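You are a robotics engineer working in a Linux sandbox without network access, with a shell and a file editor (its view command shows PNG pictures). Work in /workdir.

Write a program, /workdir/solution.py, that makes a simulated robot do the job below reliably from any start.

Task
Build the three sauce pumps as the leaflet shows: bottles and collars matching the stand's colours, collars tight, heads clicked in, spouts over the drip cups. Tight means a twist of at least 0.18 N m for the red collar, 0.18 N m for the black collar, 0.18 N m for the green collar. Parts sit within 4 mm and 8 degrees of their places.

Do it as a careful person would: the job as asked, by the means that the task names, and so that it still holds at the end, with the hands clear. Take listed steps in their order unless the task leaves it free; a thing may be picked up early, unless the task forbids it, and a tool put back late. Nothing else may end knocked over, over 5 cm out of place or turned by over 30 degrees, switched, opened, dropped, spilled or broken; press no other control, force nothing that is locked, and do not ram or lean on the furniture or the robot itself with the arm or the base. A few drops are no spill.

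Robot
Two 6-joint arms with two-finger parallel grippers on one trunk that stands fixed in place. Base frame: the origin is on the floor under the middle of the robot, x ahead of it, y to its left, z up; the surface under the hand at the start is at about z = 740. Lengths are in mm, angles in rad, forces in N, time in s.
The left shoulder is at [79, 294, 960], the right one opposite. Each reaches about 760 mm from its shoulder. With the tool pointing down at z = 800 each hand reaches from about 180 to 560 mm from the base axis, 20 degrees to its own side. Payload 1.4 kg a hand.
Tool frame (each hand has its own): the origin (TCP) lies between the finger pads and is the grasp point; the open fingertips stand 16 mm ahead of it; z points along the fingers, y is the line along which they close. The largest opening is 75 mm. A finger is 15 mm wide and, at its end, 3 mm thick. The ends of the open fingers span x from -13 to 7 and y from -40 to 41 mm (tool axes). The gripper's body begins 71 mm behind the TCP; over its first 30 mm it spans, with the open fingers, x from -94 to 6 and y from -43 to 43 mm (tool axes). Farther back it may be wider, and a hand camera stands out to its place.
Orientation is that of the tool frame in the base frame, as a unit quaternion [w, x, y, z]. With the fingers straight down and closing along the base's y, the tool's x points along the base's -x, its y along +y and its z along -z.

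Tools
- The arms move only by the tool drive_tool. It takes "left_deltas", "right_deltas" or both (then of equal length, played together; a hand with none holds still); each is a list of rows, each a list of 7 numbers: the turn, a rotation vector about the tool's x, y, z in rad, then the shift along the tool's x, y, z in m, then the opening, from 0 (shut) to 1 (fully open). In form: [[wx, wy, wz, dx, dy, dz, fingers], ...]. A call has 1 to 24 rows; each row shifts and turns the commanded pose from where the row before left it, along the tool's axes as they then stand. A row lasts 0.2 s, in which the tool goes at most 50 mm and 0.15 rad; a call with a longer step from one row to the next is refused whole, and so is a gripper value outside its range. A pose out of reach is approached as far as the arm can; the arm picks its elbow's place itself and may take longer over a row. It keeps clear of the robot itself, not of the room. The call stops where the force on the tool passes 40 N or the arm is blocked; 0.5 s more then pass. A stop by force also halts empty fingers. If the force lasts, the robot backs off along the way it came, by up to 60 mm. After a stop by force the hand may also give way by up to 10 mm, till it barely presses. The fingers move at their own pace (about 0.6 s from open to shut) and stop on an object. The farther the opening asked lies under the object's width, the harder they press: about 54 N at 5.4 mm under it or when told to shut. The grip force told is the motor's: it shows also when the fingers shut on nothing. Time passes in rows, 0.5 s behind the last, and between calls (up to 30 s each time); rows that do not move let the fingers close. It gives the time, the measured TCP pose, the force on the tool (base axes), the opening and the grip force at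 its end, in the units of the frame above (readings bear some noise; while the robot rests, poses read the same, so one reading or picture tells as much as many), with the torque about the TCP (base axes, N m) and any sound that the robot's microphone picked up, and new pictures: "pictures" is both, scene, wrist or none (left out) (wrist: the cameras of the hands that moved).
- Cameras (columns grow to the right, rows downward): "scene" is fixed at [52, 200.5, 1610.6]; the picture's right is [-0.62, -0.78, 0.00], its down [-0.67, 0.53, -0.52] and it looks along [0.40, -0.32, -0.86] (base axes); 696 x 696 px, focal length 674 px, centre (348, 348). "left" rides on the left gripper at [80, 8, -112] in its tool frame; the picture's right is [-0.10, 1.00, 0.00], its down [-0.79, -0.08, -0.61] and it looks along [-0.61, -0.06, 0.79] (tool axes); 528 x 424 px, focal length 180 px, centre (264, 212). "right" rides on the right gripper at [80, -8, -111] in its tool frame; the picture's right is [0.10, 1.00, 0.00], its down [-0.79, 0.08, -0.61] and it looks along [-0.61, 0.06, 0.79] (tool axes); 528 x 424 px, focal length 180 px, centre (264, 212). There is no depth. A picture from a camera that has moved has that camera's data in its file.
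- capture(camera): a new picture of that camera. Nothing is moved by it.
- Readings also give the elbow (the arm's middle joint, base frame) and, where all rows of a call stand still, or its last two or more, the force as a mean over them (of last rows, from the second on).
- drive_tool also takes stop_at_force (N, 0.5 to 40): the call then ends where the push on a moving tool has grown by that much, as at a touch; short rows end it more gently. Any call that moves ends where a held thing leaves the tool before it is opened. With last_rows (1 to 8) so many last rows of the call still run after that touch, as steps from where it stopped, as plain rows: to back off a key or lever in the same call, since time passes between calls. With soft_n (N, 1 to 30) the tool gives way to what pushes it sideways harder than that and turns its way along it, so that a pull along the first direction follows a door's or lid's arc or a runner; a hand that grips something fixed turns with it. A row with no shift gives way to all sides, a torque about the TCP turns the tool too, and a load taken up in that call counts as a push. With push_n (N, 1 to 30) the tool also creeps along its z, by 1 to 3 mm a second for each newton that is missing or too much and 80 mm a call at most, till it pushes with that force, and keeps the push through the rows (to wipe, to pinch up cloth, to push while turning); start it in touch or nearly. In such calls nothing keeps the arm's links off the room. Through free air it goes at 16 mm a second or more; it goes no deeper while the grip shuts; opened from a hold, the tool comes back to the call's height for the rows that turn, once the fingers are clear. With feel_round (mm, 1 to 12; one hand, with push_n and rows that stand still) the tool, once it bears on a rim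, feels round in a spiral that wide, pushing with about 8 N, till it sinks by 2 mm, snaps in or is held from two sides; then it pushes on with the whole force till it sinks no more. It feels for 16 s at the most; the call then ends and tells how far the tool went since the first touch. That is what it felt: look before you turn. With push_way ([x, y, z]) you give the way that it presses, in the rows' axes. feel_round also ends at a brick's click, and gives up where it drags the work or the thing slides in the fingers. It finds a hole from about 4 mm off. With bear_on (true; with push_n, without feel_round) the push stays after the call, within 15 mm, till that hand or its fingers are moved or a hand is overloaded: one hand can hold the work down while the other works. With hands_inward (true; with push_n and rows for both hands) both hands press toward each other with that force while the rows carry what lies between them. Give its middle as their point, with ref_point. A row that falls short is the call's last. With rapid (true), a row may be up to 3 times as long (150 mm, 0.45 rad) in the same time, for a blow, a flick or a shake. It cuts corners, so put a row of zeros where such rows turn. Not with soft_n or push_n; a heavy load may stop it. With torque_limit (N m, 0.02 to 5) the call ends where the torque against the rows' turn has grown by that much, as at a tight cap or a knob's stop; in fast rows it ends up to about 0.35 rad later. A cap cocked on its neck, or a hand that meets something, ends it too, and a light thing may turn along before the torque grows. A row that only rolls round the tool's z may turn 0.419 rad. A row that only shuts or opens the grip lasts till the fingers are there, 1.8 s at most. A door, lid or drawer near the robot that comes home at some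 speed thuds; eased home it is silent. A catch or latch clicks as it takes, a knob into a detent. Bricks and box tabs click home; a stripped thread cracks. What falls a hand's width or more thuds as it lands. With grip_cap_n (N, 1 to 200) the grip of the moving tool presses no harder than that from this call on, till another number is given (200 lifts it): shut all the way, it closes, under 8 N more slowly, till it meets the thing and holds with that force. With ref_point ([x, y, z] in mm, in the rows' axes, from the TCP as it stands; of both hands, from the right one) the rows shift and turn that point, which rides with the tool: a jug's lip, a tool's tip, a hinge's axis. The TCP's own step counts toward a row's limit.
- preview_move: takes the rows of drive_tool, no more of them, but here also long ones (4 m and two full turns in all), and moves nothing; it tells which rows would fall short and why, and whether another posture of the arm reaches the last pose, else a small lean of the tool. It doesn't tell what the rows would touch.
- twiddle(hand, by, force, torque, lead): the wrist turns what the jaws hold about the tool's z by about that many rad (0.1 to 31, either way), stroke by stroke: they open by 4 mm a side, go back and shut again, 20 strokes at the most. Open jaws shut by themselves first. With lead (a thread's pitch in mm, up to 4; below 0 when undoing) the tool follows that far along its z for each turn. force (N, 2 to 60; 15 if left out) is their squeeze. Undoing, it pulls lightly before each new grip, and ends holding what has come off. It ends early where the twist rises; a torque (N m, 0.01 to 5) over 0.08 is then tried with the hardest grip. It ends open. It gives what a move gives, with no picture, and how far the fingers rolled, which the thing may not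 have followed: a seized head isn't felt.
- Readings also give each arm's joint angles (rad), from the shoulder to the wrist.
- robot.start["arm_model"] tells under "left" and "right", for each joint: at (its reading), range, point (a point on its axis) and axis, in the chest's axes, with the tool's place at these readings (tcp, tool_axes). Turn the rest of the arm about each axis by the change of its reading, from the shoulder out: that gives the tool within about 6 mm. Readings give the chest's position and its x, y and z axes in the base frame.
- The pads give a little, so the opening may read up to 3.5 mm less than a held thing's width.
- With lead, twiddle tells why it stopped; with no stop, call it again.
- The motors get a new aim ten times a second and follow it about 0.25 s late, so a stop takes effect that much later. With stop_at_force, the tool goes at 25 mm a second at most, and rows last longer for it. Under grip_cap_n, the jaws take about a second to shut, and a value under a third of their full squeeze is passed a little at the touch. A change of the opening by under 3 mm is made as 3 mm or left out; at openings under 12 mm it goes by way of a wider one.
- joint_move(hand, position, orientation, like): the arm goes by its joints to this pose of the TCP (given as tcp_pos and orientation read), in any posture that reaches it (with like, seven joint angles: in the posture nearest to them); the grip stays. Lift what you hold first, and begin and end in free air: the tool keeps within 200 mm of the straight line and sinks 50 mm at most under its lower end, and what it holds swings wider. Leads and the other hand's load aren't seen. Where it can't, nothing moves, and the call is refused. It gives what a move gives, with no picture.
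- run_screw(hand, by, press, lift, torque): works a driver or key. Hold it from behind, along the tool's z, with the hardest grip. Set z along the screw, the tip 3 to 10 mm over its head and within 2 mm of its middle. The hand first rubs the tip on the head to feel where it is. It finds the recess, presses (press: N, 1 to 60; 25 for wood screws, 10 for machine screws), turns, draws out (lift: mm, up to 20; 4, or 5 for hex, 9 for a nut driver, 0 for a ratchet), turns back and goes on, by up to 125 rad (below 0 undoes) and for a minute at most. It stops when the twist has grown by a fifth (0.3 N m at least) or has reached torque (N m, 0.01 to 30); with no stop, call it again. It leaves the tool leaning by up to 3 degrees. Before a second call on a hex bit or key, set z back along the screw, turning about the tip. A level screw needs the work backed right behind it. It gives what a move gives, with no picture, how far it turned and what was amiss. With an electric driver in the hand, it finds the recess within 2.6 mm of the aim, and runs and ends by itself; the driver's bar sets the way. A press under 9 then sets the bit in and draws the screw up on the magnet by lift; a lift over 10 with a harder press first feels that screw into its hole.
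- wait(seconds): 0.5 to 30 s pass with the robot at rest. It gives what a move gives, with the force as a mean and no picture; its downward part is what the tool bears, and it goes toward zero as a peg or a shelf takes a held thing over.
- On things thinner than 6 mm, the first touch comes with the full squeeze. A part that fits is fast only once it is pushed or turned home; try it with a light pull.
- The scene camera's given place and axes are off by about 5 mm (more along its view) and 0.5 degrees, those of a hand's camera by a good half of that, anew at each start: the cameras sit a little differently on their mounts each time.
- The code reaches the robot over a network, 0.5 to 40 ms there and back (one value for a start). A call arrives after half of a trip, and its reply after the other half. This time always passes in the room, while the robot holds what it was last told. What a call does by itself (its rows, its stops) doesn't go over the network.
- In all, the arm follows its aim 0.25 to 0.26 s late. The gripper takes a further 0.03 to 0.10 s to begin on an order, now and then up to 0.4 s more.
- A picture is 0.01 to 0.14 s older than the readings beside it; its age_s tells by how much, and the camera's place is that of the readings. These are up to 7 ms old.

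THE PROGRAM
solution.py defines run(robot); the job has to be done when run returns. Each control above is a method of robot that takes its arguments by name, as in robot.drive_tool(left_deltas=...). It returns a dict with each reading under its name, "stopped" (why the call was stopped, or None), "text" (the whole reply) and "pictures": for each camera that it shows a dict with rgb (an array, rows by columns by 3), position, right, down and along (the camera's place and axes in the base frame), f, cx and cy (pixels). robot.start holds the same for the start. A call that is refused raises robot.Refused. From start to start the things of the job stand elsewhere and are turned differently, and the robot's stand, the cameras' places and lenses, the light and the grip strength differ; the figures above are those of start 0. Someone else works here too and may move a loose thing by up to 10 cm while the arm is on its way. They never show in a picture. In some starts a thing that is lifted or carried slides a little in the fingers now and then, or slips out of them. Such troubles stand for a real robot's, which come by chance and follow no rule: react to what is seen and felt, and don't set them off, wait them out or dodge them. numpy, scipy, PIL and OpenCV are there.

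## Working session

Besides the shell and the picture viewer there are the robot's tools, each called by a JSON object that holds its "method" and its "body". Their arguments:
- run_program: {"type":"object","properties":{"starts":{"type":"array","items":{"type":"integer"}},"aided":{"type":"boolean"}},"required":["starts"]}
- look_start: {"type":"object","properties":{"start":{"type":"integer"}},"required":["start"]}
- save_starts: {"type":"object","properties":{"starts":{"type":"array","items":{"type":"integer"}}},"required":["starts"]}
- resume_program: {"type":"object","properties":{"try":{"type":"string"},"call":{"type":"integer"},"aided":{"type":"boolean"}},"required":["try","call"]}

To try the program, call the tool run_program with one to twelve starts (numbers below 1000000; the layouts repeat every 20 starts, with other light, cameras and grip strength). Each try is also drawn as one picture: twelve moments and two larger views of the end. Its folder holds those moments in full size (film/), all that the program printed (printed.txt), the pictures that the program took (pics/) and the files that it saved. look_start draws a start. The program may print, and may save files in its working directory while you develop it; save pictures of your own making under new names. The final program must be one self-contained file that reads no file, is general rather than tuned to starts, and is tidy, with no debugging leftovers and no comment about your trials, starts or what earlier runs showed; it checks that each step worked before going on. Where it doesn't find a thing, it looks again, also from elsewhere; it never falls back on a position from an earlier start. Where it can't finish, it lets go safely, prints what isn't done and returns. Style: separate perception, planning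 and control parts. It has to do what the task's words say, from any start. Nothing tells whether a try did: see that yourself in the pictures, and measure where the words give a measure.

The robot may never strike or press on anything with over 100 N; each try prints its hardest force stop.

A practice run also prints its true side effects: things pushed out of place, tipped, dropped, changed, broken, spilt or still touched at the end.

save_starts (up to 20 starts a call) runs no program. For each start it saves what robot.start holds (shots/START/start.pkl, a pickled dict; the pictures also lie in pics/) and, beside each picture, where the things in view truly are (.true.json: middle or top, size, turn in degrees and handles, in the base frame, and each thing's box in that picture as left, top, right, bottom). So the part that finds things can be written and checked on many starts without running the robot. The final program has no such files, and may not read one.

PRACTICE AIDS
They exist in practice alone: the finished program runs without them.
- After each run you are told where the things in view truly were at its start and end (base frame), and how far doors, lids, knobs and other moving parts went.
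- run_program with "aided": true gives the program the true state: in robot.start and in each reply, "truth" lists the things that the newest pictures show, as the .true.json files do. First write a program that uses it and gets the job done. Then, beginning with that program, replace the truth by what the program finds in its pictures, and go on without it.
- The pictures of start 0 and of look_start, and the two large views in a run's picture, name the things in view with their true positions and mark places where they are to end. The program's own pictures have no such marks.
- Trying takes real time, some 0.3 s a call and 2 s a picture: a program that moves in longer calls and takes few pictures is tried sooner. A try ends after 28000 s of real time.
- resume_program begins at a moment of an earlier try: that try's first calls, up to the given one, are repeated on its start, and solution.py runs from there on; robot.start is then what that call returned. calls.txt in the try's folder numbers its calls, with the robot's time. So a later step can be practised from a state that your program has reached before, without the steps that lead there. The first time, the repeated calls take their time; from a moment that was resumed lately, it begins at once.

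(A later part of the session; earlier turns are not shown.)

```bash
cd /workdir; cat src/e_world.py src/f_detect.py
```

```text
from d_vision import *

# ======================================================================================================================
# Perception: what is known of the room, and where the hands' cameras are in it
# ======================================================================================================================


class World:
    def __init__(self, base_pose):
        self.base_pose = base_pose
        self.arms = [ArmState(name, base_pose) for name in ("left", "right")]
        self.parts, self.obstacles, self.views = [], [], []
        self.scene_pose = None

    def bodies(self, without=()):
        """All that rests in the room."""
        held = [arm.held for arm in self.arms]
        return FIXTURE + self.obstacles + [p for p in self.parts if p not in held and p not in without]

    def all_but(self, part):
        """Everything else that may hide a part, held things too."""
        return FIXTURE + self.obstacles + [p for p in self.parts if p is not part]

    def other(self, arm):
        return self.arms[1 - self.arms.index(arm)]


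def fit_mount(arm, pictures, openings):
    """Finds where the hand's camera sits from the outlines of the fingers."""
    views = [View(picture, arm.mount) for picture in pictures]

    def measure(pose, about):
        pairs = []
        for view, opening in zip(views, openings):
            view.pose, bodies = pose, GRIPPER.bodies(np.eye(4), opening)[:3]
            edges = Edges(view, bodies[:2], bodies)
            pairs.append((edges, -edges.jacobian(about)))
        return pairs

    return fit_pose(arm.mount, np.zeros(3), spread(0.1 * DEG, 1.5), measure, (5, 3, 2, 1, 0.7))


def hand_view(world, arm, picture, unsure=()):
    """A hand camera's picture with its true pose, found from what rests in it; the arm's calibration learns from it."""
    tool_in_camera = inverse(arm.mount)
    guess, pivot = arm.tool @ arm.mount, tool_in_camera[:3, 3]
    view = View(picture, guess, GRIPPER.bodies(tool_in_camera, arm.opening)[:3], world.other(arm).bodies())
    scene, doubt = world.bodies(), arm.model.doubt(arm.q)
    if arm.held:
        scene = scene + [Body(arm.held.shape, arm.tool @ arm.in_hand)]
    blur = view.focal * (np.sqrt(doubt.diagonal()[:3].max()) + np.sqrt(doubt.diagonal()[3:].max()) / 300)
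    marks = FIXTURE if len(Edges(view, FIXTURE, scene)) > 350 else world.bodies(unsure)
    fit = fit_camera(view, marks, scene, doubt, (2.5, 1.2, 0.7), pivot) if blur < 3.5 else Fit(guess, None)
    if fit.support < 0.45:
        first, view.pose = fit, guess
        search_camera(view, 4 * doubt, pivot)
        fit = max(first, fit_camera(view, marks, scene, doubt, (6, 3, 1.5, 1, 0.7), pivot), key=lambda f: f.support)
    view.located = fit.support > 0.33 and fit.count > 25
    view.pose, view.fit = fit.pose if view.located else guess, fit
    if view.located:
        arm.saw_tool_at(view.pose @ tool_in_camera, fit.information / 4 + np.linalg.inv(spread(0.1, 100)))
    return view


def scene_view(world, picture):
    """The fixed camera's picture; its pose is refined whenever the board shows better than before."""
    first = world.scene_pose is None
    view = View(picture, world.base_pose @ picture_pose(picture) if first else world.scene_pose.pose)
    view.others = [body for arm in world.arms for body in arm.bodies()]
    fit = fit_camera(view, FIXTURE, world.bodies(), *((spread(0.03, 15), (8, 4, 2, 1, 0.7)) if first else
                                                      (spread(0.01, 5), (2, 1, 0.7))))
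    if first or fit.count * fit.support > world.scene_pose.count * world.scene_pose.support:
        world.scene_pose = fit
    view.pose, view.fit, view.located = world.scene_pose.pose, fit, world.scene_pose.support > 0.3
    return view
from e_world import *

# ======================================================================================================================
# Perception: finding the loose things
# ======================================================================================================================


STAR = np.array([way for way in itertools.product((-1, 0, 1), repeat=3) if any(way)], float)


def ramp(value, low, high):
    return np.clip((value - low) / (high - low), 0, 1)


def blurred(image, sigma):
    return cv2.GaussianBlur(np.asarray(image, np.float32), (0, 0), sigma)


def find_leaflet(views):
    """The leaflet as a body, from the step in brightness along its outline; None if it does not show."""
    t = np.linspace(-0.92, 0.92, 12)
    u, v = np.r_[t, t, -1 + 0 * t, 1 + 0 * t], np.r_[0 * t, 1 + 0 * t, 0.5 + t / 2, 0.5 + t / 2]
    outward = np.repeat([[0, -1], [0, 1], [-1, 0], [1, 0]], len(t), 0) / (LEAFLET_HALF, LEAFLET_LENGTH)
    pairs = np.vstack([leaflet_face(*(np.c_[u, v] + way * outward).T) for way in (-8, 8)])
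    paper = []
    for view in views:
        level = cv2.morphologyEx(np.log(view.balanced().min(-1) + 10), cv2.MORPH_CLOSE, np.ones((5, 5)))
        paper.append(np.where(view.covered(view.robot + FIXTURE, 3), np.nan, blurred(level, 1)).astype(np.float32))

    def score(places):
        points, total = apply(upright(np.c_[places[:, :2], np.full(len(places), TABLE_Z)], places[:, 2]), pairs), 0
        for view, level in zip(views, paper):
            pixels, depth = view.project(points)
            inner, outer = np.split(np.where(view.inside(pixels, depth), sample(level, pixels), np.nan), 2, 1)
            total = total + np.nansum(np.clip(inner - outer, -0.05, 0.15), 1)
        return total

    grid = np.stack(np.meshgrid(np.arange(140.0, 320, 8), np.arange(-330.0, 331, 8), np.arange(-0.5, 0.51, 0.04)), -1)
    grid = grid.reshape(-1, 3)
    best = grid[np.concatenate([score(part) for part in np.array_split(grid, 8)]).argmax()]
    leaflet = Body(leaflet_shape(), upright((best[0], best[1], TABLE_Z), best[2]))
    fit = fit_body(views, leaflet, FIXTURE, np.diag(np.r_[3e-4, 3e-4, 0.03, 8, 8, 0.1] ** 2), (5, 3, 1.5, 1))
    return Body(leaflet.shape, fit.pose) if fit.support > 0.4 and fit.count > 40 else None


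def render(view, bodies, step=2):
    """Depth and material of these bodies and the table, at every step-th pixel."""
    rows, columns = np.mgrid[:view.size[1] // step, :view.size[0] // step]
    rays = view.rays(np.c_[columns.ravel(), rows.ravel()] * step + (step - 1) / 2)
    covered = view.covered(bodies, 1)[::step, ::step][:rows.shape[0], :rows.shape[1]].ravel()
    depth, material = np.full(len(rays), np.inf), np.zeros(len(rays), int)
    depth[covered], material[covered], _ = first_hits(bodies, view.eye, rays[covered])
    return depth.reshape(rows.shape), material.reshape(rows.shape)


def local_level(image, weight, sigma):
    """The smooth level of an image among the weighted pixels; small things that stand out are left out of it."""
    small, weight = (cv2.resize(a.astype(np.float32), None, fx=0.25, fy=0.25, interpolation=cv2.INTER_AREA)
                     for a in (image * weight, weight))
    small, trust = small / np.maximum(weight, 1e-6), weight
    for tolerance in (0.12, 0.06, 0.04):
        level = blurred(small * trust, sigma / 4) / np.maximum(blurred(trust, sigma / 4), 1e-6)
        trust = weight / (1 + ((small - level) / tolerance) ** 4)
    return cv2.resize(level, image.shape[::-1], interpolation=cv2.INTER_LINEAR)


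class Evidence:
    """For each material and each pixel of a view: whether a part of it shows there (-1 to 1), and how much that says."""

    def __init__(self, view, bodies):
        self.view = view
        depth, behind = render(view, bodies)
        self.depth, self.behind = (cv2.resize(a, tuple(view.size), interpolation=cv2.INTER_NEAREST)
                                   for a in (np.minimum(depth, 1e4).astype(np.float32), behind.astype(np.uint8)))
        self.free = ~view.covered(view.robot, 3)
        self.on_table = self.depth > 9e3
        red, green, blue = cv2.split(np.log(blurred(view.balanced(), 0.7) + 6))
        self.warm, self.yellow, light = red - green, green - blue, (red + green + blue) / 3
        board = (self.behind == BROWN) & self.free & (np.abs(self.warm - 0.3) < 0.15)
        self.light = light - (np.percentile(light[board], 70) if board.sum() > 300 else 4.6)
        self.neutral = 1 - ramp(np.hypot(self.warm, self.yellow), 0.14, 0.26)

    def near(self, mask, pixels):
        return cv2.dilate(mask.astype(np.uint8), np.ones((2 * pixels + 1,) * 2, np.uint8)) > 0

    def _coloured(self, material):
        if material == YELLOW:
            return ramp(self.yellow, 0.45, 0.7) * (1 - ramp(self.warm, 0.45, 0.6)) * ramp(self.warm, -0.1, 0.05)
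        return ramp(self.warm, 0.5, 0.75) if material == RED else ramp(-self.warm, 0.15, 0.35)

    def _black(self):
        share = (1 - ramp(np.hypot(self.warm, self.yellow) + 0.12 * self.light, 0.12, 0.24)) * ramp(-self.light, -0.1, 0.3)
        return share, np.where((self.behind == GREY) & ~self.on_table & (share > 0.3), 0.1, 1)

    def _white(self):
        table = self.on_table & self.free & (self.neutral > 0.5) & (self.light > -0.1)
        tint = self.warm + self.yellow
        stands_out = self.light - local_level(self.light, table, 14) + tint - local_level(tint, table, 20)
        on_board = self.neutral * ramp(self.light, -0.25, 0.1)
        share = np.where(self.on_table, self.neutral * (0.3 * ramp(np.abs(stands_out), 0.03, 0.1) +
                                                        0.7 * ramp(stands_out, 0.03, 0.12)), on_board)
        unclear = self.near(self.on_table, 1) & self.near(~self.on_table, 1) | (self.behind == GREY) & ~self.on_table
        return share, np.where(unclear & (self.neutral > 0.5), 0, np.where(self.on_table, 0.6, 1))

    def _coil(self):
        level = self.view.balanced().mean(-1)
        speckle = blurred(np.abs(level - cv2.medianBlur(level, 5)), 1.0)
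        plain = self.free & ((self.behind == BROWN) | self.on_table)
        speckle = speckle / max(np.median(speckle[plain]), 0.25)
        borders = cv2.morphologyEx(self.behind, cv2.MORPH_GRADIENT, np.ones((5, 5), np.uint8)) > 0
        greyer = 1 - ramp(self.warm + self.yellow, 0.25, 0.5)
        share = np.where(self.on_table, 1, greyer) * ramp(speckle, 1.4, 3.2)
        return share, np.where((borders | ~plain) & (share > 0.3), 0.03, 1)

    def votes(self, material):
        """Weighted vote, weight and depth of what is known, as the channels of one image."""
        if material in (RED, GREEN, YELLOW):
            share, weight = self._coloured(material), 1.0
        else:
            share, weight = {BLACK: self._black, WHITE: self._white, COIL: self._coil}[material]()
        unclear = self.near(self.behind == material, 1) | self.near((self.behind == PAPER) | (self.behind == UNKNOWN), 3)
        weight = weight * self.free * np.where(unclear, share < 0.3, 1)
        weight = weight * (1 - 0.7 * sum(self._coloured(m) for m in (RED, GREEN, YELLOW) if m != material).clip(0, 1))
        return cv2.merge([np.asarray(a, np.float32) for a in ((2 * share - 1) * weight, weight, self.depth)])


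def vote(evidence, images, points):
    """How much the views agree that a table of points lies within parts, from -1 to 1."""
    total = np.zeros(points.shape[:-1] + (2,), np.float32)
    for seen, image in zip(evidence, images):
        view = seen.view
        local = cv2.transform(points, inverse(view.pose)[:3].astype(np.float32))
        depth = np.maximum(local[..., 2], 1)
        pixels = local[..., :2] * (np.float32(view.focal) / depth)[..., None] + view.centre.astype(np.float32)
        found = cv2.remap(image, pixels, None, cv2.INTER_NEAREST)
        sharpness = (depth > 15) * (depth < found[..., 2] + 3) / (1 + (depth / np.float32(1.6 * view.focal)) ** 2)
        total += found[..., :2] * sharpness[..., None]
    return total[..., 0] / (total[..., 1] + 0.35)


class Cloud:
    """The votes of some views for one material, on a grid over a part of the room."""

    def __init__(self, evidence, material, low, high, step):
        self.low, self.step = np.asarray(low, float), step
        self.points = np.stack(np.meshgrid(*[np.arange(a, b, step, dtype=np.float32) for a, b in zip(low, high)],
                                           indexing="ij"), -1)
        table = self.points.reshape(len(self.points), -1, 3)
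        self.values = vote(evidence, [seen.votes(material) for seen in evidence], table).reshape(self.points.shape[:3])

    def at(self, points):
        places = np.moveaxis((points - self.low) / self.step, -1, 0)
        return ndimage.map_coordinates(self.values, places, order=1, cval=-1.0)

    def clear(self, body, margin):
        """Takes the votes out of and around a body."""
        corners = (apply(body.pose, body.shape.corners) - self.low) / self.step
        block = tuple(slice(max(int(a) - 3, 0), max(int(b) + 4, 0)) for a, b in zip(corners.min(0), corners.max(0)))
        values = self.values[block]
        distance = body.distance(self.points[block].reshape(-1, 3), margin + 1).reshape(values.shape)
        values[distance < margin] = np.minimum(values[distance < margin], 0)
        values[distance < -1.5] = -1

    def peaks(self, size, count):
        smooth = ndimage.gaussian_filter(self.values, 0.45 * size / self.step, mode="constant", cval=-1)
        found = np.nonzero((smooth == ndimage.maximum_filter(smooth, 5)) & (smooth > 0.02))
        return self.points[found][np.argsort(-smooth[found])[:count]].astype(float)

    def likeness(self, kind, poses):
        """How well a part at each pose fills the votes, stands out from them, and could lie still."""
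        filled = self.at(apply(poses, kind.core)).mean(-1) - np.maximum(self.at(apply(poses, kind.halo)), 0).mean(-1)
        resting = np.exp(40 * (kind.nearest_rest(poses)[..., 2] - 1))
        resting = resting * np.where(poses[..., 2, 2] > 0.9, 2 if kind.stands else 1, 1)
        return filled + 0.08 * resting - 0.02 * np.clip(np.abs(kind.hover(poses)) - 1, 0, 8)

    def matches(self, kind, peak, random):
        """The few poses about a peak at which a part of this kind is most likely, with their likeness."""
        turns = Rotation.random(400 if kind.turns == 0 else 1500, random).as_matrix()
        poses = frame(turns, peak - turns @ kind.anchor)
        poses = np.concatenate([poses, shift(-kind.hover(poses)[:, None] * EZ) @ poses])
        poses, found = poses[np.argsort(-self.likeness(kind, poses))[:200]], []
        while len(poses) and len(found) < 4:
            pose = poses[0]
            unlike = poses[:, :3, 2] @ pose[:3, 2] < 0.7
            poses = poses[unlike | (poses[:, :3, 0] @ pose[:3, 0] < 0.7) & (kind.turns == 1)]
            for scale in 0.75 ** np.arange(9):
                steps = np.vstack([np.zeros(6), random.normal(size=(50, 6))]) * scale * np.repeat([0.22, 5], 3)
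                trials = pose @ shift(kind.anchor) @ frame(rot(steps[:, :3]), steps[:, 3:]) @ shift(-kind.anchor)
                likeness = self.likeness(kind, trials)
                pose = trials[likeness.argmax()]
            found.append((likeness.max(), kind, pose))
        return found


def find_heaps(world, views, low, high):
    """Bodies about what is coloured and too big to be a part, such as a cloth."""
    scene, heaps = world.bodies(), []
    evidence = [Evidence(view, scene) for view in views]
    clouds = [Cloud(evidence, material, low, high, 8.0) for material in (RED, GREEN, YELLOW)]
    labels, count = ndimage.label(ndimage.binary_opening(np.max([cloud.values for cloud in clouds], 0) > 0.3))
    for points in (clouds[0].points[labels == k + 1] for k in range(count)):
        if len(points) > 800:
            shape, cells = Shape(UNKNOWN), np.floor(points[:, :2] / 64)
            for cell in np.unique(cells, axis=0):
                inside = points[(cells == cell).all(1)]
                inside = np.vstack([inside, inside * (1, 1, 0) + TABLE_Z * EZ])
                outer = inside[np.unique((inside @ unit(STAR).T).argmax(0))]
                shape.hull(*[outer + 5 * way for way in np.vstack([np.eye(3), -np.eye(3)])])
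            heaps.append(Body(shape.finish(), np.eye(4)))
    return heaps


def best_views(views, body, count):
    """The views that show the most of a body."""
    def worth(view):
        pixels, depth = view.project(body.middle)
        shown = view.inside(pixels, depth, -30) and len(Edges(view, [body], FIXTURE + [body]))
        return shown * view.focal / (abs(depth) + 100)

    worths = np.array([worth(view) for view in views])
    return [views[k] for k in np.argsort(-worths)[:count] if worths[k] > 0]


def laid_to_rest(kind, pose):
    """The nearest pose at which the part lies still on the ground, or stands plumb in a holder."""
    pose = turned(pose, rot_between(kind.nearest_rest(pose), EZ), apply(pose, kind.anchor))
    hover = kind.hover(pose)
    return shift(-hover * EZ) @ pose if hover < 4 else pose


def fit_part(views, part, scene, turn, way, widths):
    """The best fit near the part's pose; one at rest is preferred to a free one that is hardly better."""
    free = fit_body(views, part, scene, spread(turn, way), widths)
    resting = laid_to_rest(part.kind, free.pose)
    if gap_between(resting, free.pose)[1] > 2.5 * turn:
        return free
    level = fit_body(views, Body(part.shape, resting), scene, np.diag(np.r_[0.004, 0.004, turn, way, way, 0.4] ** 2),
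                     widths[-3:])
    level.support += 0.03
    return max(free, level, key=lambda fit: fit.support)


def find_parts(world, views, wanted, low, high):
    """Adds to the world those of the wanted kinds, all of one material, that the views show."""
    scene, random = world.bodies(), np.random.default_rng(0)
    cloud = Cloud([Evidence(view, scene) for view in views], wanted[0].material, low, high, 4.0)
    for body in scene:
        cloud.clear(body, 0)
    wanted, found = list(wanted), []
    groups = [[option for kind in dict.fromkeys(wanted) for option in cloud.matches(kind, peak, random)]
              for peak in cloud.peaks(wanted[0].thickness, 4 + 2 * len(wanted))]
    while wanted and groups:
        groups = [sorted(((cloud.likeness(kind, pose), kind, pose) for _, kind, pose in group if kind in wanted),
                         key=lambda option: -option[0]) for group in groups]
        groups = sorted(filter(None, groups), key=lambda group: group[0][0])
        if not groups or groups[-1][0][0] < -0.1:
            break
        rivals = groups.pop()
        rivals = [option[1:] for option in rivals[:4] if option[0] > rivals[0][0] - 0.25]
        if rivals[0][0].turns != 1:
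            kind, pose = rivals[0]
            rivals.append((kind, turned(pose, rot(np.pi * pose[:3, 0]), apply(pose, kind.shape.centre))))
        near, judged = best_views(views, Part(*rivals[0]), 7), []
        for kind, pose in rivals:
            fit = fit_part(near, Part(kind, pose), scene, 0.2, 4, (3, 1.5, 1, 0.7))
            judged.append((2 * fit.support + cloud.likeness(kind, fit.pose), fit, kind))
        merit, fit, kind = max(judged, key=lambda entry: entry[0])
        part = Part(kind, fit.pose)
        part.debug = (merit, fit.support, fit.count, sorted(round(j[0], 2) for j in judged))
        if merit > 0.95 and fit.support > 0.3:
            found.append(part)
            wanted.remove(kind)
            scene.append(part)
            cloud.clear(part, 6)
        else:
            world.rejected.append(part)
    world.parts += found
    return found
```

```bash
cd /workdir; cat src/g_paths.py src/h_grasps.py
```

```text
from f_detect import *

# ======================================================================================================================
# Planning: clearances, paths and places to look from
# ======================================================================================================================


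def clearances(points, bodies, reach):
    """The distance from each point to the table or the nearest body, cut off at reach."""
    flat = points.reshape(-1, 3)
    out = np.minimum(flat[:, 2] - TABLE_Z, reach)
    low, high = flat.min(0) - reach, flat.max(0) + reach
    for body in bodies:
        corners = apply(body.pose, body.shape.corners)
        a, b = corners.min(0), corners.max(0)
        if (a < high).all() and (b > low).all():
            near = np.flatnonzero(flat[:, 2] < b[2] + reach)
            near = near[((flat[near, :2] > a[:2] - reach) & (flat[near, :2] < b[:2] + reach)).all(-1)]
            if len(near):
                out[near] = np.minimum(out[near], body.distance(flat[near], reach))
    return out.reshape(points.shape[:-1])


def tool_pose(position, azimuth, pitch, roll=0.0):
    """Fingers down, then tipped outward by pitch toward the azimuth and rolled about themselves."""
    return frame(rot_about(EZ, azimuth) @ rot_about(EY, np.pi - np.asarray(pitch)) @ rot_about(EZ, roll), position)


class Space:
    """The room as one arm, with what it holds, has to keep clear of it."""

    def __init__(self, world, arm, without=()):
        self.arm = arm
        self.bodies = world.bodies(without) + world.other(arm).bodies()
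        self.points = GRIPPER.points(arm.opening)
        if arm.held:
            self.points = np.vstack([self.points, apply(arm.in_hand, arm.held.skin)])

    def link_clearance(self, q, reach):
        joints = self.arm.model.links(q)
        spots = [(1, 2, t, LINK_RADII[1]) for t in (0.3, 0.55, 0.8)] + [(2, 3, 0, 42), (2, 3, 1, 35), (3, 4, 1, 42)]
        centres = np.stack([joints[:, a] + t * (joints[:, b] - joints[:, a]) for a, b, t, _ in spots], 1)
        return (clearances(centres, self.bodies, reach + LINK_RADII[1]) - [spot[3] for spot in spots]).min(1)

    def clearance(self, q, reach):
        hand = clearances(apply(self.arm.model.tool(q), self.points), self.bodies, reach).min(1)
        return np.minimum(hand, self.link_clearance(q, reach))


def joint_way(a, b):
    """About how far the hand's outer parts travel between two postures."""
    return norm((b - a) * (480, 420, 380, 230, 170, 110))


def plan_path(space, goal, margin=18.0):
    """Postures from the arm's present one to the goal, with free straight ways between them; None without any."""
    model, ends = space.arm.model, np.array([space.arm.q, goal])
    tools, end_room = model.tool(ends), space.clearance(ends, margin)
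    moved = [shift(h * EZ) @ tools for h in (30, 70, 130)] + [tools @ shift(-d * EZ) for d in (40, 100)]
    lifted, room = model.solve(np.concatenate(moved))
    folded = np.concatenate([ends + (0, a, b, c, 0, 0) for a, b, c in (
        (-0.12, 0, 0), (-0.3, 0, 0.15), (-0.6, 0.3, 0.2), (-0.9, 0.6, 0.2), (-0.2, -0.3, 0.3))])
    nodes = np.vstack([ends, lifted[room > 0.02], np.clip(folded, JOINT_LOW + 0.08, JOINT_HIGH - 0.08)])

    def needed(q):
        away = joint_way(q[:, None], ends)
        return np.minimum(margin, (end_room - 1.5 + 0.12 * away).min(1)) - 1e-6

    def free(a, b):
        q = np.linspace(a, b, int(joint_way(a, b) / 14) + 2)
        return all((space.clearance(part, margin) >= needed(part)).all() for part in (q[1::4], q))

    cost, checked = joint_way(nodes[:, None], nodes) + 40, {}
    while True:
        distance, previous = dijkstra(np.where(np.isfinite(cost), cost, 0), indices=0, return_predecessors=True)
        if not np.isfinite(distance[1]):
            return None
        route = [1]
        while route[0] != 0:
            route.insert(0, previous[route[0]])
        for a, b in zip(route, route[1:]):
            if (a, b) not in checked:
                checked[a, b] = free(nodes[a], nodes[b])
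            if not checked[a, b]:
                cost[a, b] = cost[b, a] = np.inf
                break
        else:
            return nodes[route]


def sight_quality(view, points, poses, mask):
    """From 0 to 1: how well a camera at each of the poses would show each point; mask is where its own hand stands."""
    pixels, depth = view.project(points, poses)
    column, row = np.moveaxis(np.clip(pixels, 0, view.size - 1).astype(int), -1, 0)
    off_axis = norm(pixels - view.centre) / view.focal
    return view.inside(pixels, depth, 14) * ~mask[row, column] / (1 + (depth * (1 + 0.25 * off_axis) / 300) ** 3)


def plan_look(world, arm, sample_view, points, earlier, heights, random):
    """Postures, the best first, from which the hand's camera shows these points well and from new sides.

    earlier lists the eye and the quality at each point of the views that there are already.
    """
    count, space = 1500, Space(world, arm)
    low, high = points.min(0)[:2] - (230, 170), points.max(0)[:2] + (40, 170)
    position = np.c_[random.uniform(low, high, (count, 2)), random.uniform(*heights, count)]
    azimuth = heading(position - arm.root) + random.uniform(-0.8, 0.8, count)
    tools = tool_pose(position, azimuth, random.uniform(-0.3, 0.9, count), random.uniform(-2.2, 2.2, count))
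    q, room = arm.model.solve(tools)
    usable = (room > 0.1) & (norm((position - arm.root)[:, :2]) > 260)
    q, cameras = q[usable], tools[usable] @ arm.mount
    if not len(q):
        return
    quality = sight_quality(sample_view, points, cameras, sample_view.covered(sample_view.robot, 8))
    directions = unit(cameras[:, None, :3, 3] - points)
    worth = quality / (1 + sum(seen for _, seen in earlier) ** 2 / 4)
    for eye, seen in earlier:
        worth = worth * (1 - np.minimum(1, 1.5 * seen) * np.exp(12 * (np.sum(directions * unit(eye - points), -1) - 1)))
    effort = 1 + joint_way(q, arm.q) / 2500
    best = np.argsort(-worth.sum(1) / effort)[:60]
    best = best[space.clearance(q[best], 30) >= 25][:20]
    gain = np.array([worth[k] @ in_sight(space.bodies, cameras[k, :3, 3], points) for k in best])
    for k in np.argsort(-gain / effort[best]):
        yield q[best[k]], gain[k]


def in_sight(bodies, eye, points, depth=25.0):
    """Whether nothing stands between the eye and each point, the last bit of the way aside."""
    return first_hits(bodies, eye, points - eye)[0] > 1 - depth / norm(points - eye)
from g_paths import *

# ======================================================================================================================
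# Planning: how a part is taken, and by way of which resting places it gets to its goal
# ======================================================================================================================

PAD_X, FINGER_ROOM, WAYS_IN = -1.0, 6.0, np.array([40.0, 52, 65, 80, 95])
REGRASP_COST, NO_WAY = 4.0, 1e3


@dataclass
class Grips:
    """A table of grips: the tool's pose in the part's frame, the width between the pads, and what speaks against it."""
    tools: np.ndarray
    widths: np.ndarray
    costs: np.ndarray
    sites: np.ndarray


def grip_sites(kind):
    """Places to pinch: the point, the closing directions, the width there and a cost."""
    def around(axis, count, span):
        return list(rot_about(axis, np.arange(count) * span / count) @ (EY if axis is not EY else EX))

    if kind.name == "drip cup":
        return [(on_axis(CUP_HEIGHT - 1), [EY], 2 * CUP_RADIUS, 0)]
    if kind.name == "bottle":
        return [(on_axis(z), [EY], 2 * BOTTLE_HALF, cost) for z, cost in ((68, 0), (54, 0.2), (36, 0.4))] + [
            (on_axis(BOTTLE_HEIGHT - 7), around(EZ, 6, np.pi / 2), 2 * NECK_RADIUS, 0.8)]
    if kind.name == "tube":
        return [(on_axis(z), [EY], 2 * TUBE_RADIUS, cost) for z, cost in ((106, 0), (111, 0.1), (115, 0.5), (80, 0.3))
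                ] + [(on_axis(z), [EY], 8, cost) for z, cost in ((48, 1.0), (30, 1.5), (12, 2.0))]
    if kind.name == "collar":
        return [(on_axis(z), [EY], 2 * COLLAR_RADIUS, cost) for z, cost in ((9, 0), (12, 0.6))]
    if kind.name == "spring":
        return [(on_axis(z), [EY], 2 * SPRING_RADIUS, cost) for z, cost in ((28, 0), (22, 0.1), (32, 0.5))]
    knob, spout = on_axis((STEM_HEIGHT + HEAD_HEIGHT) / 2), SPOUT_BEND - SPOUT_ROOT
    return ([(knob + z * EZ, around(EZ, 24, 2 * np.pi), 2 * KNOB_RADIUS, cost) for z, cost in ((1, 0), (-5, 0.6))] +
            [(knob + 10.5 * way, [EZ, -EZ], HEAD_HEIGHT - STEM_HEIGHT, 1.2) for way in (EY, -EY, -EX)] +
            [(SPOUT_ROOT + t * spout, around(unit(spout), 16, 2 * np.pi), 2 * SPOUT_RADIUS, cost)
             for t, cost in ((0.37, 0.6), (0.62, 1.4))] +
            [(on_axis(16), around(EZ, 12, 2 * np.pi), 2 * STEM_RADIUS, 1.0)])


def make_grips(kind):
    rows = []
    for site, closings, width, cost in grip_sites(kind):
        for closing, (depth, extra) in itertools.product(closings, ((3, 0), (7, 0.1), (10.5, 0.4), (12.5, 1.2))):
            start = -EZ if abs(closing[2]) < 0.9 else EY
            axes = rot_about(closing, np.arange(24 if kind.turns == 1 else 36) * (15 if kind.turns == 1 else 10) * DEG)
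            axes = axes @ axes_from(start - closing * (start @ closing), closing)
            tools = frame(axes, site - axes @ (PAD_X, 0, depth))
            hand = apply(tools, np.vstack([GRIPPER.points(width + 0.5), GRIPPER.finger_points(width + 5)]))
            free = kind.shape.distance(hand.reshape(-1, 3), 1).reshape(hand.shape[:2]).min(1) > -0.3
            rows += [(tool, width, cost + extra, site) for tool in tools[free]]
    return Grips(*map(np.array, zip(*rows)))


GRIP_TABLES = {}


def grips_of(kind):
    if kind.name not in GRIP_TABLES:
        GRIP_TABLES[kind.name] = make_grips(kind)
    return GRIP_TABLES[kind.name]


def symmetries(kind):
    """The motions in a part's own frame that leave it looking the same."""
    count = kind.turns or 30
    turns = upright(np.zeros(3), np.arange(count) * 2 * np.pi / count)
    flip = frame(rot(np.pi * EX), on_axis(SPRING_HEIGHT))
    return np.concatenate([turns, turns @ flip]) if kind is SPRING else turns


@dataclass(eq=False)
class Berth:
    """A pose at which a part lies or may be let go; the straight way down to it is lift long."""
    pose: np.ndarray
    lift: float = 25.0
    cost: float = 0.0
    final: bool = False


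@dataclass
class Hold:
    """One way to take a part from a berth or to leave it there."""
    arm: ArmState
    berth: Berth
    tool: np.ndarray
    part_pose: np.ndarray
    width: float
    site: np.ndarray
    hand_way: np.ndarray = None
    part_way: np.ndarray = None
    opening: float = 0.0


def posture_cost(arm, tools):
    q, room = arm.model.solve(tools)
    return np.where(room > 0.03, 1.5 * (1 - ramp(room, 0.03, 0.3)) ** 2, NO_WAY), q


def crowding(clearance):
    return np.where(clearance > 0.6, 1.5 * (1 - ramp(clearance, 0.6, 5)) ** 2, NO_WAY)


class Table:
    """What each grip costs one arm at one berth, for each of the part's symmetries."""

    def __init__(self, router, arm, berth, grips):
        self.router, self.arm, self.berth, self.grips = router, arm, berth, grips
        self.part_poses = berth.pose @ router.symmetries
        self.costs = np.full((len(grips.tools), len(self.part_poses)), NO_WAY)
        grip, turn = np.nonzero(router.above_ground(berth, grips, self.part_poses))
        tools = self.part_poses[turn] @ grips.tools[grip]
        if len(tools):
            here, _ = posture_cost(arm, tools)
            above, _ = posture_cost(arm, shift(berth.lift * EZ) @ tools)
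            slant = 1 + tools[:, 2, 2]
            self.costs[grip, turn] = here + 0.5 * above + berth.cost + 1.2 * slant + 0.8 * np.maximum(-tools[:, 2, 0], 0)
        self.checked, self.holds = np.zeros(self.costs.shape, bool), {}

    def best(self):
        return self.costs.min(1)

    def hold(self, grip):
        turn = self.costs[grip].argmin()
        return self.holds.get((grip, turn))

    def examine(self, grip, rank):
        """Brings the room into the cost of this grip and of its rivals; rank is each grip's cost elsewhere."""
        turn = self.costs[grip].argmin()
        if self.checked[grip, turn]:
            pose = self.part_poses[turn]
            hold = Hold(self.arm, self.berth, pose @ self.grips.tools[grip], pose, self.grips.widths[grip],
                        apply(pose, self.grips.sites[grip]))
            self.costs[grip, turn] += self.router.find_ways(hold)
            self.holds[grip, turn] = hold
            return
        total = np.where(self.checked, np.inf, self.costs + rank[:, None])
        total[grip, turn] = -1
        batch = np.argsort(total, axis=None)[:150]
        grips, turns = np.unravel_index(batch[total.ravel()[batch] < NO_WAY], total.shape)
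        tools = self.part_poses[turns] @ self.grips.tools[grips]
        self.costs[grips, turns] += crowding(self.router.hand_clearance(tools, self.grips.widths[grips] + 5))
        self.checked[grips, turns] = True


def hand_points(tools, openings):
    """Points on the hand at tool poses, each with its own opening."""
    side = np.zeros((len(GRIPPER.points(0)), 3))
    side[:2 * len(GRIPPER.finger_skin), 1] = np.repeat([0.5, -0.5], len(GRIPPER.finger_skin))
    local = GRIPPER.points(0) + np.reshape(openings, (-1, 1, 1)) * side
    return local @ np.swapaxes(tools[:, :3, :3], 1, 2) + tools[:, None, :3, 3]


class Router:
    """Plans the grips and resting places by which one part gets to one of its goals."""

    def __init__(self, world, part, goals, random, ignoring=()):
        self.world, self.part, self.kind, self.goals, self.random = world, part, part.kind, goals, random
        self.grips, self.symmetries = grips_of(part.kind), symmetries(part.kind)
        self.bodies = world.bodies([part, *ignoring])
        self.loose = [b for b in self.bodies if isinstance(b, Part) and b.station is None]
        self.firm = [b for b in self.bodies if b not in self.loose]
        self.tables, self.ground_cache, self.stops = {}, {}, []

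    def above_ground(self, berth, grips, part_poses):
        """Which grips keep the hand's outermost points above the part's own lowest level."""
        floor = TABLE_Z if berth.final or berth not in self.stops else float(ground(berth.pose[:3, 3]))
        key = (id(grips), *np.round(berth.pose[2, :3], 3), round(berth.pose[2, 3] - floor, 1))
        if key not in self.ground_cache:
            up = np.einsum("sj,gjk->gsk", part_poses[:, 2], grips.tools)
            lowest = (up[..., :3] @ GRIPPER.extremes.T).min(-1) + up[..., 3]
            tips = up[..., 3] + up[..., 2] * FINGERTIP - np.abs(up[..., 1]) * (grips.widths[:, None] / 2 + 5)
            self.ground_cache[key] = np.minimum(lowest, tips) > floor + 0.5
        return self.ground_cache[key]

    def hand_clearance(self, tools, openings, bodies=None):
        points = hand_points(tools, openings)
        bulk = np.where(np.arange(points.shape[1]) < 2 * len(GRIPPER.finger_skin), 0, 3.0)
        return (clearances(points, self.bodies if bodies is None else bodies, 9) - bulk).min(1)

    def find_ways(self, hold):
        """Fills in how the open hand and the held part come and go; gives what that adds to the cost."""
        back, own = -hold.tool[:3, 2], Body(self.kind.shape, hold.part_pose)
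        space, steps = Space(self.world, hold.arm, [self.part]), np.array([0, 0.1, 0.25, 0.45, 0.7, 1])[:, None]
        space.bodies = self.bodies

        def along(way, shares):
            tools = shift(shares * way) @ hold.tool
            posture, q = posture_cost(hold.arm, tools)
            return tools, posture.max() + crowding(space.link_clearance(q[[0, -1]], 15).min() - 6)

        def far_enough(direction):
            ways = WAYS_IN[:, None] * direction
            tools = np.repeat(shift(ways) @ hold.tool, 3, 0)
            room = own.distance(hand_points(tools, np.tile((0, 25, 50), len(ways))).reshape(-1, 3), 12)
            return ways[np.argmax(np.r_[room.reshape(len(ways), -1).min(1)[:-1] > 10, True])]

        options = []
        for way, room in itertools.product(map(far_enough, unit([back, back + EZ, EZ])), (FINGER_ROOM, 3)):
            opening = min(hold.width + 2 * room, MAX_OPENING)
            tools, cost = along(way, steps)
            if cost < NO_WAY:
                cost += 0.5 * crowding(self.hand_clearance(tools, opening).min()) + 0.1 * (FINGER_ROOM - room)
                cost += crowding(own.distance(hand_points(tools, opening).reshape(-1, 3), 9).min() + 1.5)
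                options.append((cost, way, opening))
        hand_cost, hold.hand_way, hold.opening = min(options, key=lambda option: option[0], default=(NO_WAY, None, 0))
        if hand_cost >= NO_WAY:
            return NO_WAY
        options, skin = [], apply(hold.part_pose, self.kind.skin)
        for extra, way in self.part_ways(hold):
            shares = np.linspace(0, 1, int(norm(way) / 7) + 2)[:, None]
            tools, cost = along(way, shares)
            if cost < NO_WAY and self.hand_clearance(tools, hold.width).min() > 0.3:
                if not hold.berth.final:
                    swept = skin + (shares * way)[:, None]
                    firm, loose = (clearances(swept, bodies, 8).min(1) for bodies in (self.firm, self.loose))
                    cost += NO_WAY * (firm.min() < min(firm[0], 0) - 1.5 or firm[-1] < 4)
                    cost += 0.4 * np.clip(min(loose[0], 0) - 1 - loose.min(), 0, 6)
                options.append((cost + extra, way))
                if cost < 0.5:
                    break
        part_cost, hold.part_way = min(options, key=lambda option: option[0], default=(NO_WAY, None))
        return 0.3 * (hand_cost + part_cost) if part_cost < NO_WAY else NO_WAY

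    def part_ways(self, hold):
        yield 0, hold.berth.lift * EZ
        if not hold.berth.final and hold.berth not in self.stops:
            sideways = circle_points(np.zeros(3), EZ, 1, 10)[0]
            yield 1, 45 * unit(EZ - hold.tool[:3, 2])
            for length, rise in ((45, 30), (70, 22), (110, 22)):
                for way in sideways[np.argsort(sideways[:, 0])]:
                    yield 1.5 + length / 50, length * way + rise * EZ

    def table(self, arm, berth, grips):
        if (arm, berth, id(grips)) not in self.tables:
            self.tables[arm, berth, id(grips)] = Table(self, arm, berth, grips)
        return self.tables[arm, berth, id(grips)]

    def add_stops(self, count):
        """Free places on the board at which the part may be put down for another grip."""
        rests = [up for up in self.kind.rests if up[2] > -0.9 or self.kind.turns == 1]
        rests = [up for up in rests if up[2] < 0.9 or self.kind.name not in ("tube", "head")]
        rests = [up for up in rests if up[2] > 0.9 or self.kind.name not in ("collar", "spring")]
        if self.kind.name == "bottle" and self.part.pose[2, 2] > 0.7:
            rests = rests[:1]
        spots = np.c_[self.random.uniform((-135, -335), (125, 335), (1500, 2)), np.zeros(1500)]
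        spots = spots[ground(spots) == 0]
        turns = rot_about(EZ, self.random.uniform(0, 2 * np.pi, len(spots))) @ np.array(
            [rot_between(up, EZ) if up[2] > -0.9 else rot(np.pi * EX) for up in rests])[np.arange(len(spots)) % len(rests)]
        poses = frame(turns, spots - turns @ self.kind.shape.centre)
        corners = apply(poses, self.kind.corners)
        poses = shift(-corners[..., 2].min(1)[:, None] * EZ) @ poses
        poses = poses[(np.abs(corners[..., :2]) < BOARD_HALF - 8).all((1, 2))]
        outline = apply(poses, self.kind.skin[::4]) + 30 * EZ * 0
        room = np.minimum.reduce([body.distance(outline.reshape(-1, 3), 40) for body in self.bodies[1:]])
        room = room.reshape(len(poses), -1).min(1)
        for k in np.argsort(-room * self.random.uniform(0.6, 1, len(room)))[:count]:
            if room[k] > 8:
                self.stops.append(Berth(poses[k], cost=0.02 * (40 - room[k]) + 1.5 * (poses[k][2, 2] < -0.9)))

    def _cheapest(self, grips, arms, first):
        """The cheapest chain of (table, grip, each grip's cost elsewhere) as far as the tables know, and its cost."""
        def lowest(entries):
            costs = np.array([cost for cost, _ in entries])
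            return costs.min(0), [entries[k][1] for k in costs.argmin(0)]

        def onward(arm, table_of, stop_costs):
            entries = [(table_of(goal).best(), (goal, None)) for goal in self.goals]
            entries += [(table_of(stop).best() + cost, (stop, rest)) for stop, (cost, rest) in stop_costs.items()]
            return lowest(entries)

        def leaving(berth, ahead):
            options = []
            for arm, (cost, links) in ahead.items():
                rank = cost + self.grips.costs
                total = self.table(arm, berth, self.grips).best() + rank
                options.append((total.min(), arm, total.argmin(), rank, links[total.argmin()]))
            return min(options, key=lambda option: option[0])

        def chain(berth, option):
            _, arm, grip, rank, link = option
            taken = self.table(arm, berth, self.grips)
            return [(taken, grip, rank)] + arrival(arm, self.grips, grip, link, taken.best() + self.grips.costs)

        def arrival(arm, table, grip, link, rank):
            berth, rest = link
            return [(self.table(arm, berth, table), grip, rank)] + (chain(berth, rest) if rest else [])

        stop_costs = {}
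        for _ in range(3 if self.stops else 1):
            ahead = {arm: onward(arm, lambda b: self.table(arm, b, self.grips), stop_costs) for arm in self.world.arms}
            earlier, stop_costs = stop_costs, {}
            for stop in self.stops:
                option = leaving(stop, ahead)
                stop_costs[stop] = (option[0] + REGRASP_COST, option)
        if first:
            option = leaving(first, {arm: ahead[arm] for arm in arms})
            return option[0], chain(first, option)
        cost, links = onward(arms[0], lambda b: self.table(arms[0], b, grips), earlier)
        return cost[0], arrival(arms[0], grips, 0, links[0], np.zeros(1))

    def _search(self, grips, arms, first, limit):
        for _ in range(limit):
            cost, chain = self._cheapest(grips, arms, first)
            if cost >= NO_WAY:
                break
            open_links = [link for link in chain if link[0].hold(link[1]) is None]
            if not open_links:
                return cost, [table.hold(grip) for table, grip, _ in chain]
            for table, grip, rank in open_links:
                before = table.costs[grip].min()
                table.examine(grip, rank)
                if table.costs[grip].min() > before + 1:
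                    break
        return NO_WAY, []

    def _plan(self, grips, arms, first):
        best = self._search(grips, arms, first, 150)
        if best[0] > REGRASP_COST + 3:
            self.add_stops(60)
            best = min(best, self._search(grips, arms, first, 400), key=lambda result: result[0])
        return best

    def plan_taking(self):
        """The cost and the holds, taking and leaving by turns, from where the part lies."""
        return self._plan(self.grips, self.world.arms, Berth(self.part.pose, lift_of(self.part)))

    def plan_leaving(self, arm, site):
        """The same for a part that the arm holds already."""
        held = Grips(inverse(arm.in_hand)[None], np.array([arm.opening + 1]), np.zeros(1), site[None])
        return self._plan(held, [arm], None)


def lift_of(part):
    """How far the part has to go straight up to be free."""
    x, y = part.pose[:2, 3]
    if part.kind is TUBE and part.pose[2, 2] > 0.9 and abs(x - RACK_X) < 20 and abs(y - HOLDER_YS[1]) < 80:
        return RACK_TOP + 12 - part.pose[2, 3]
    return 45.0
```

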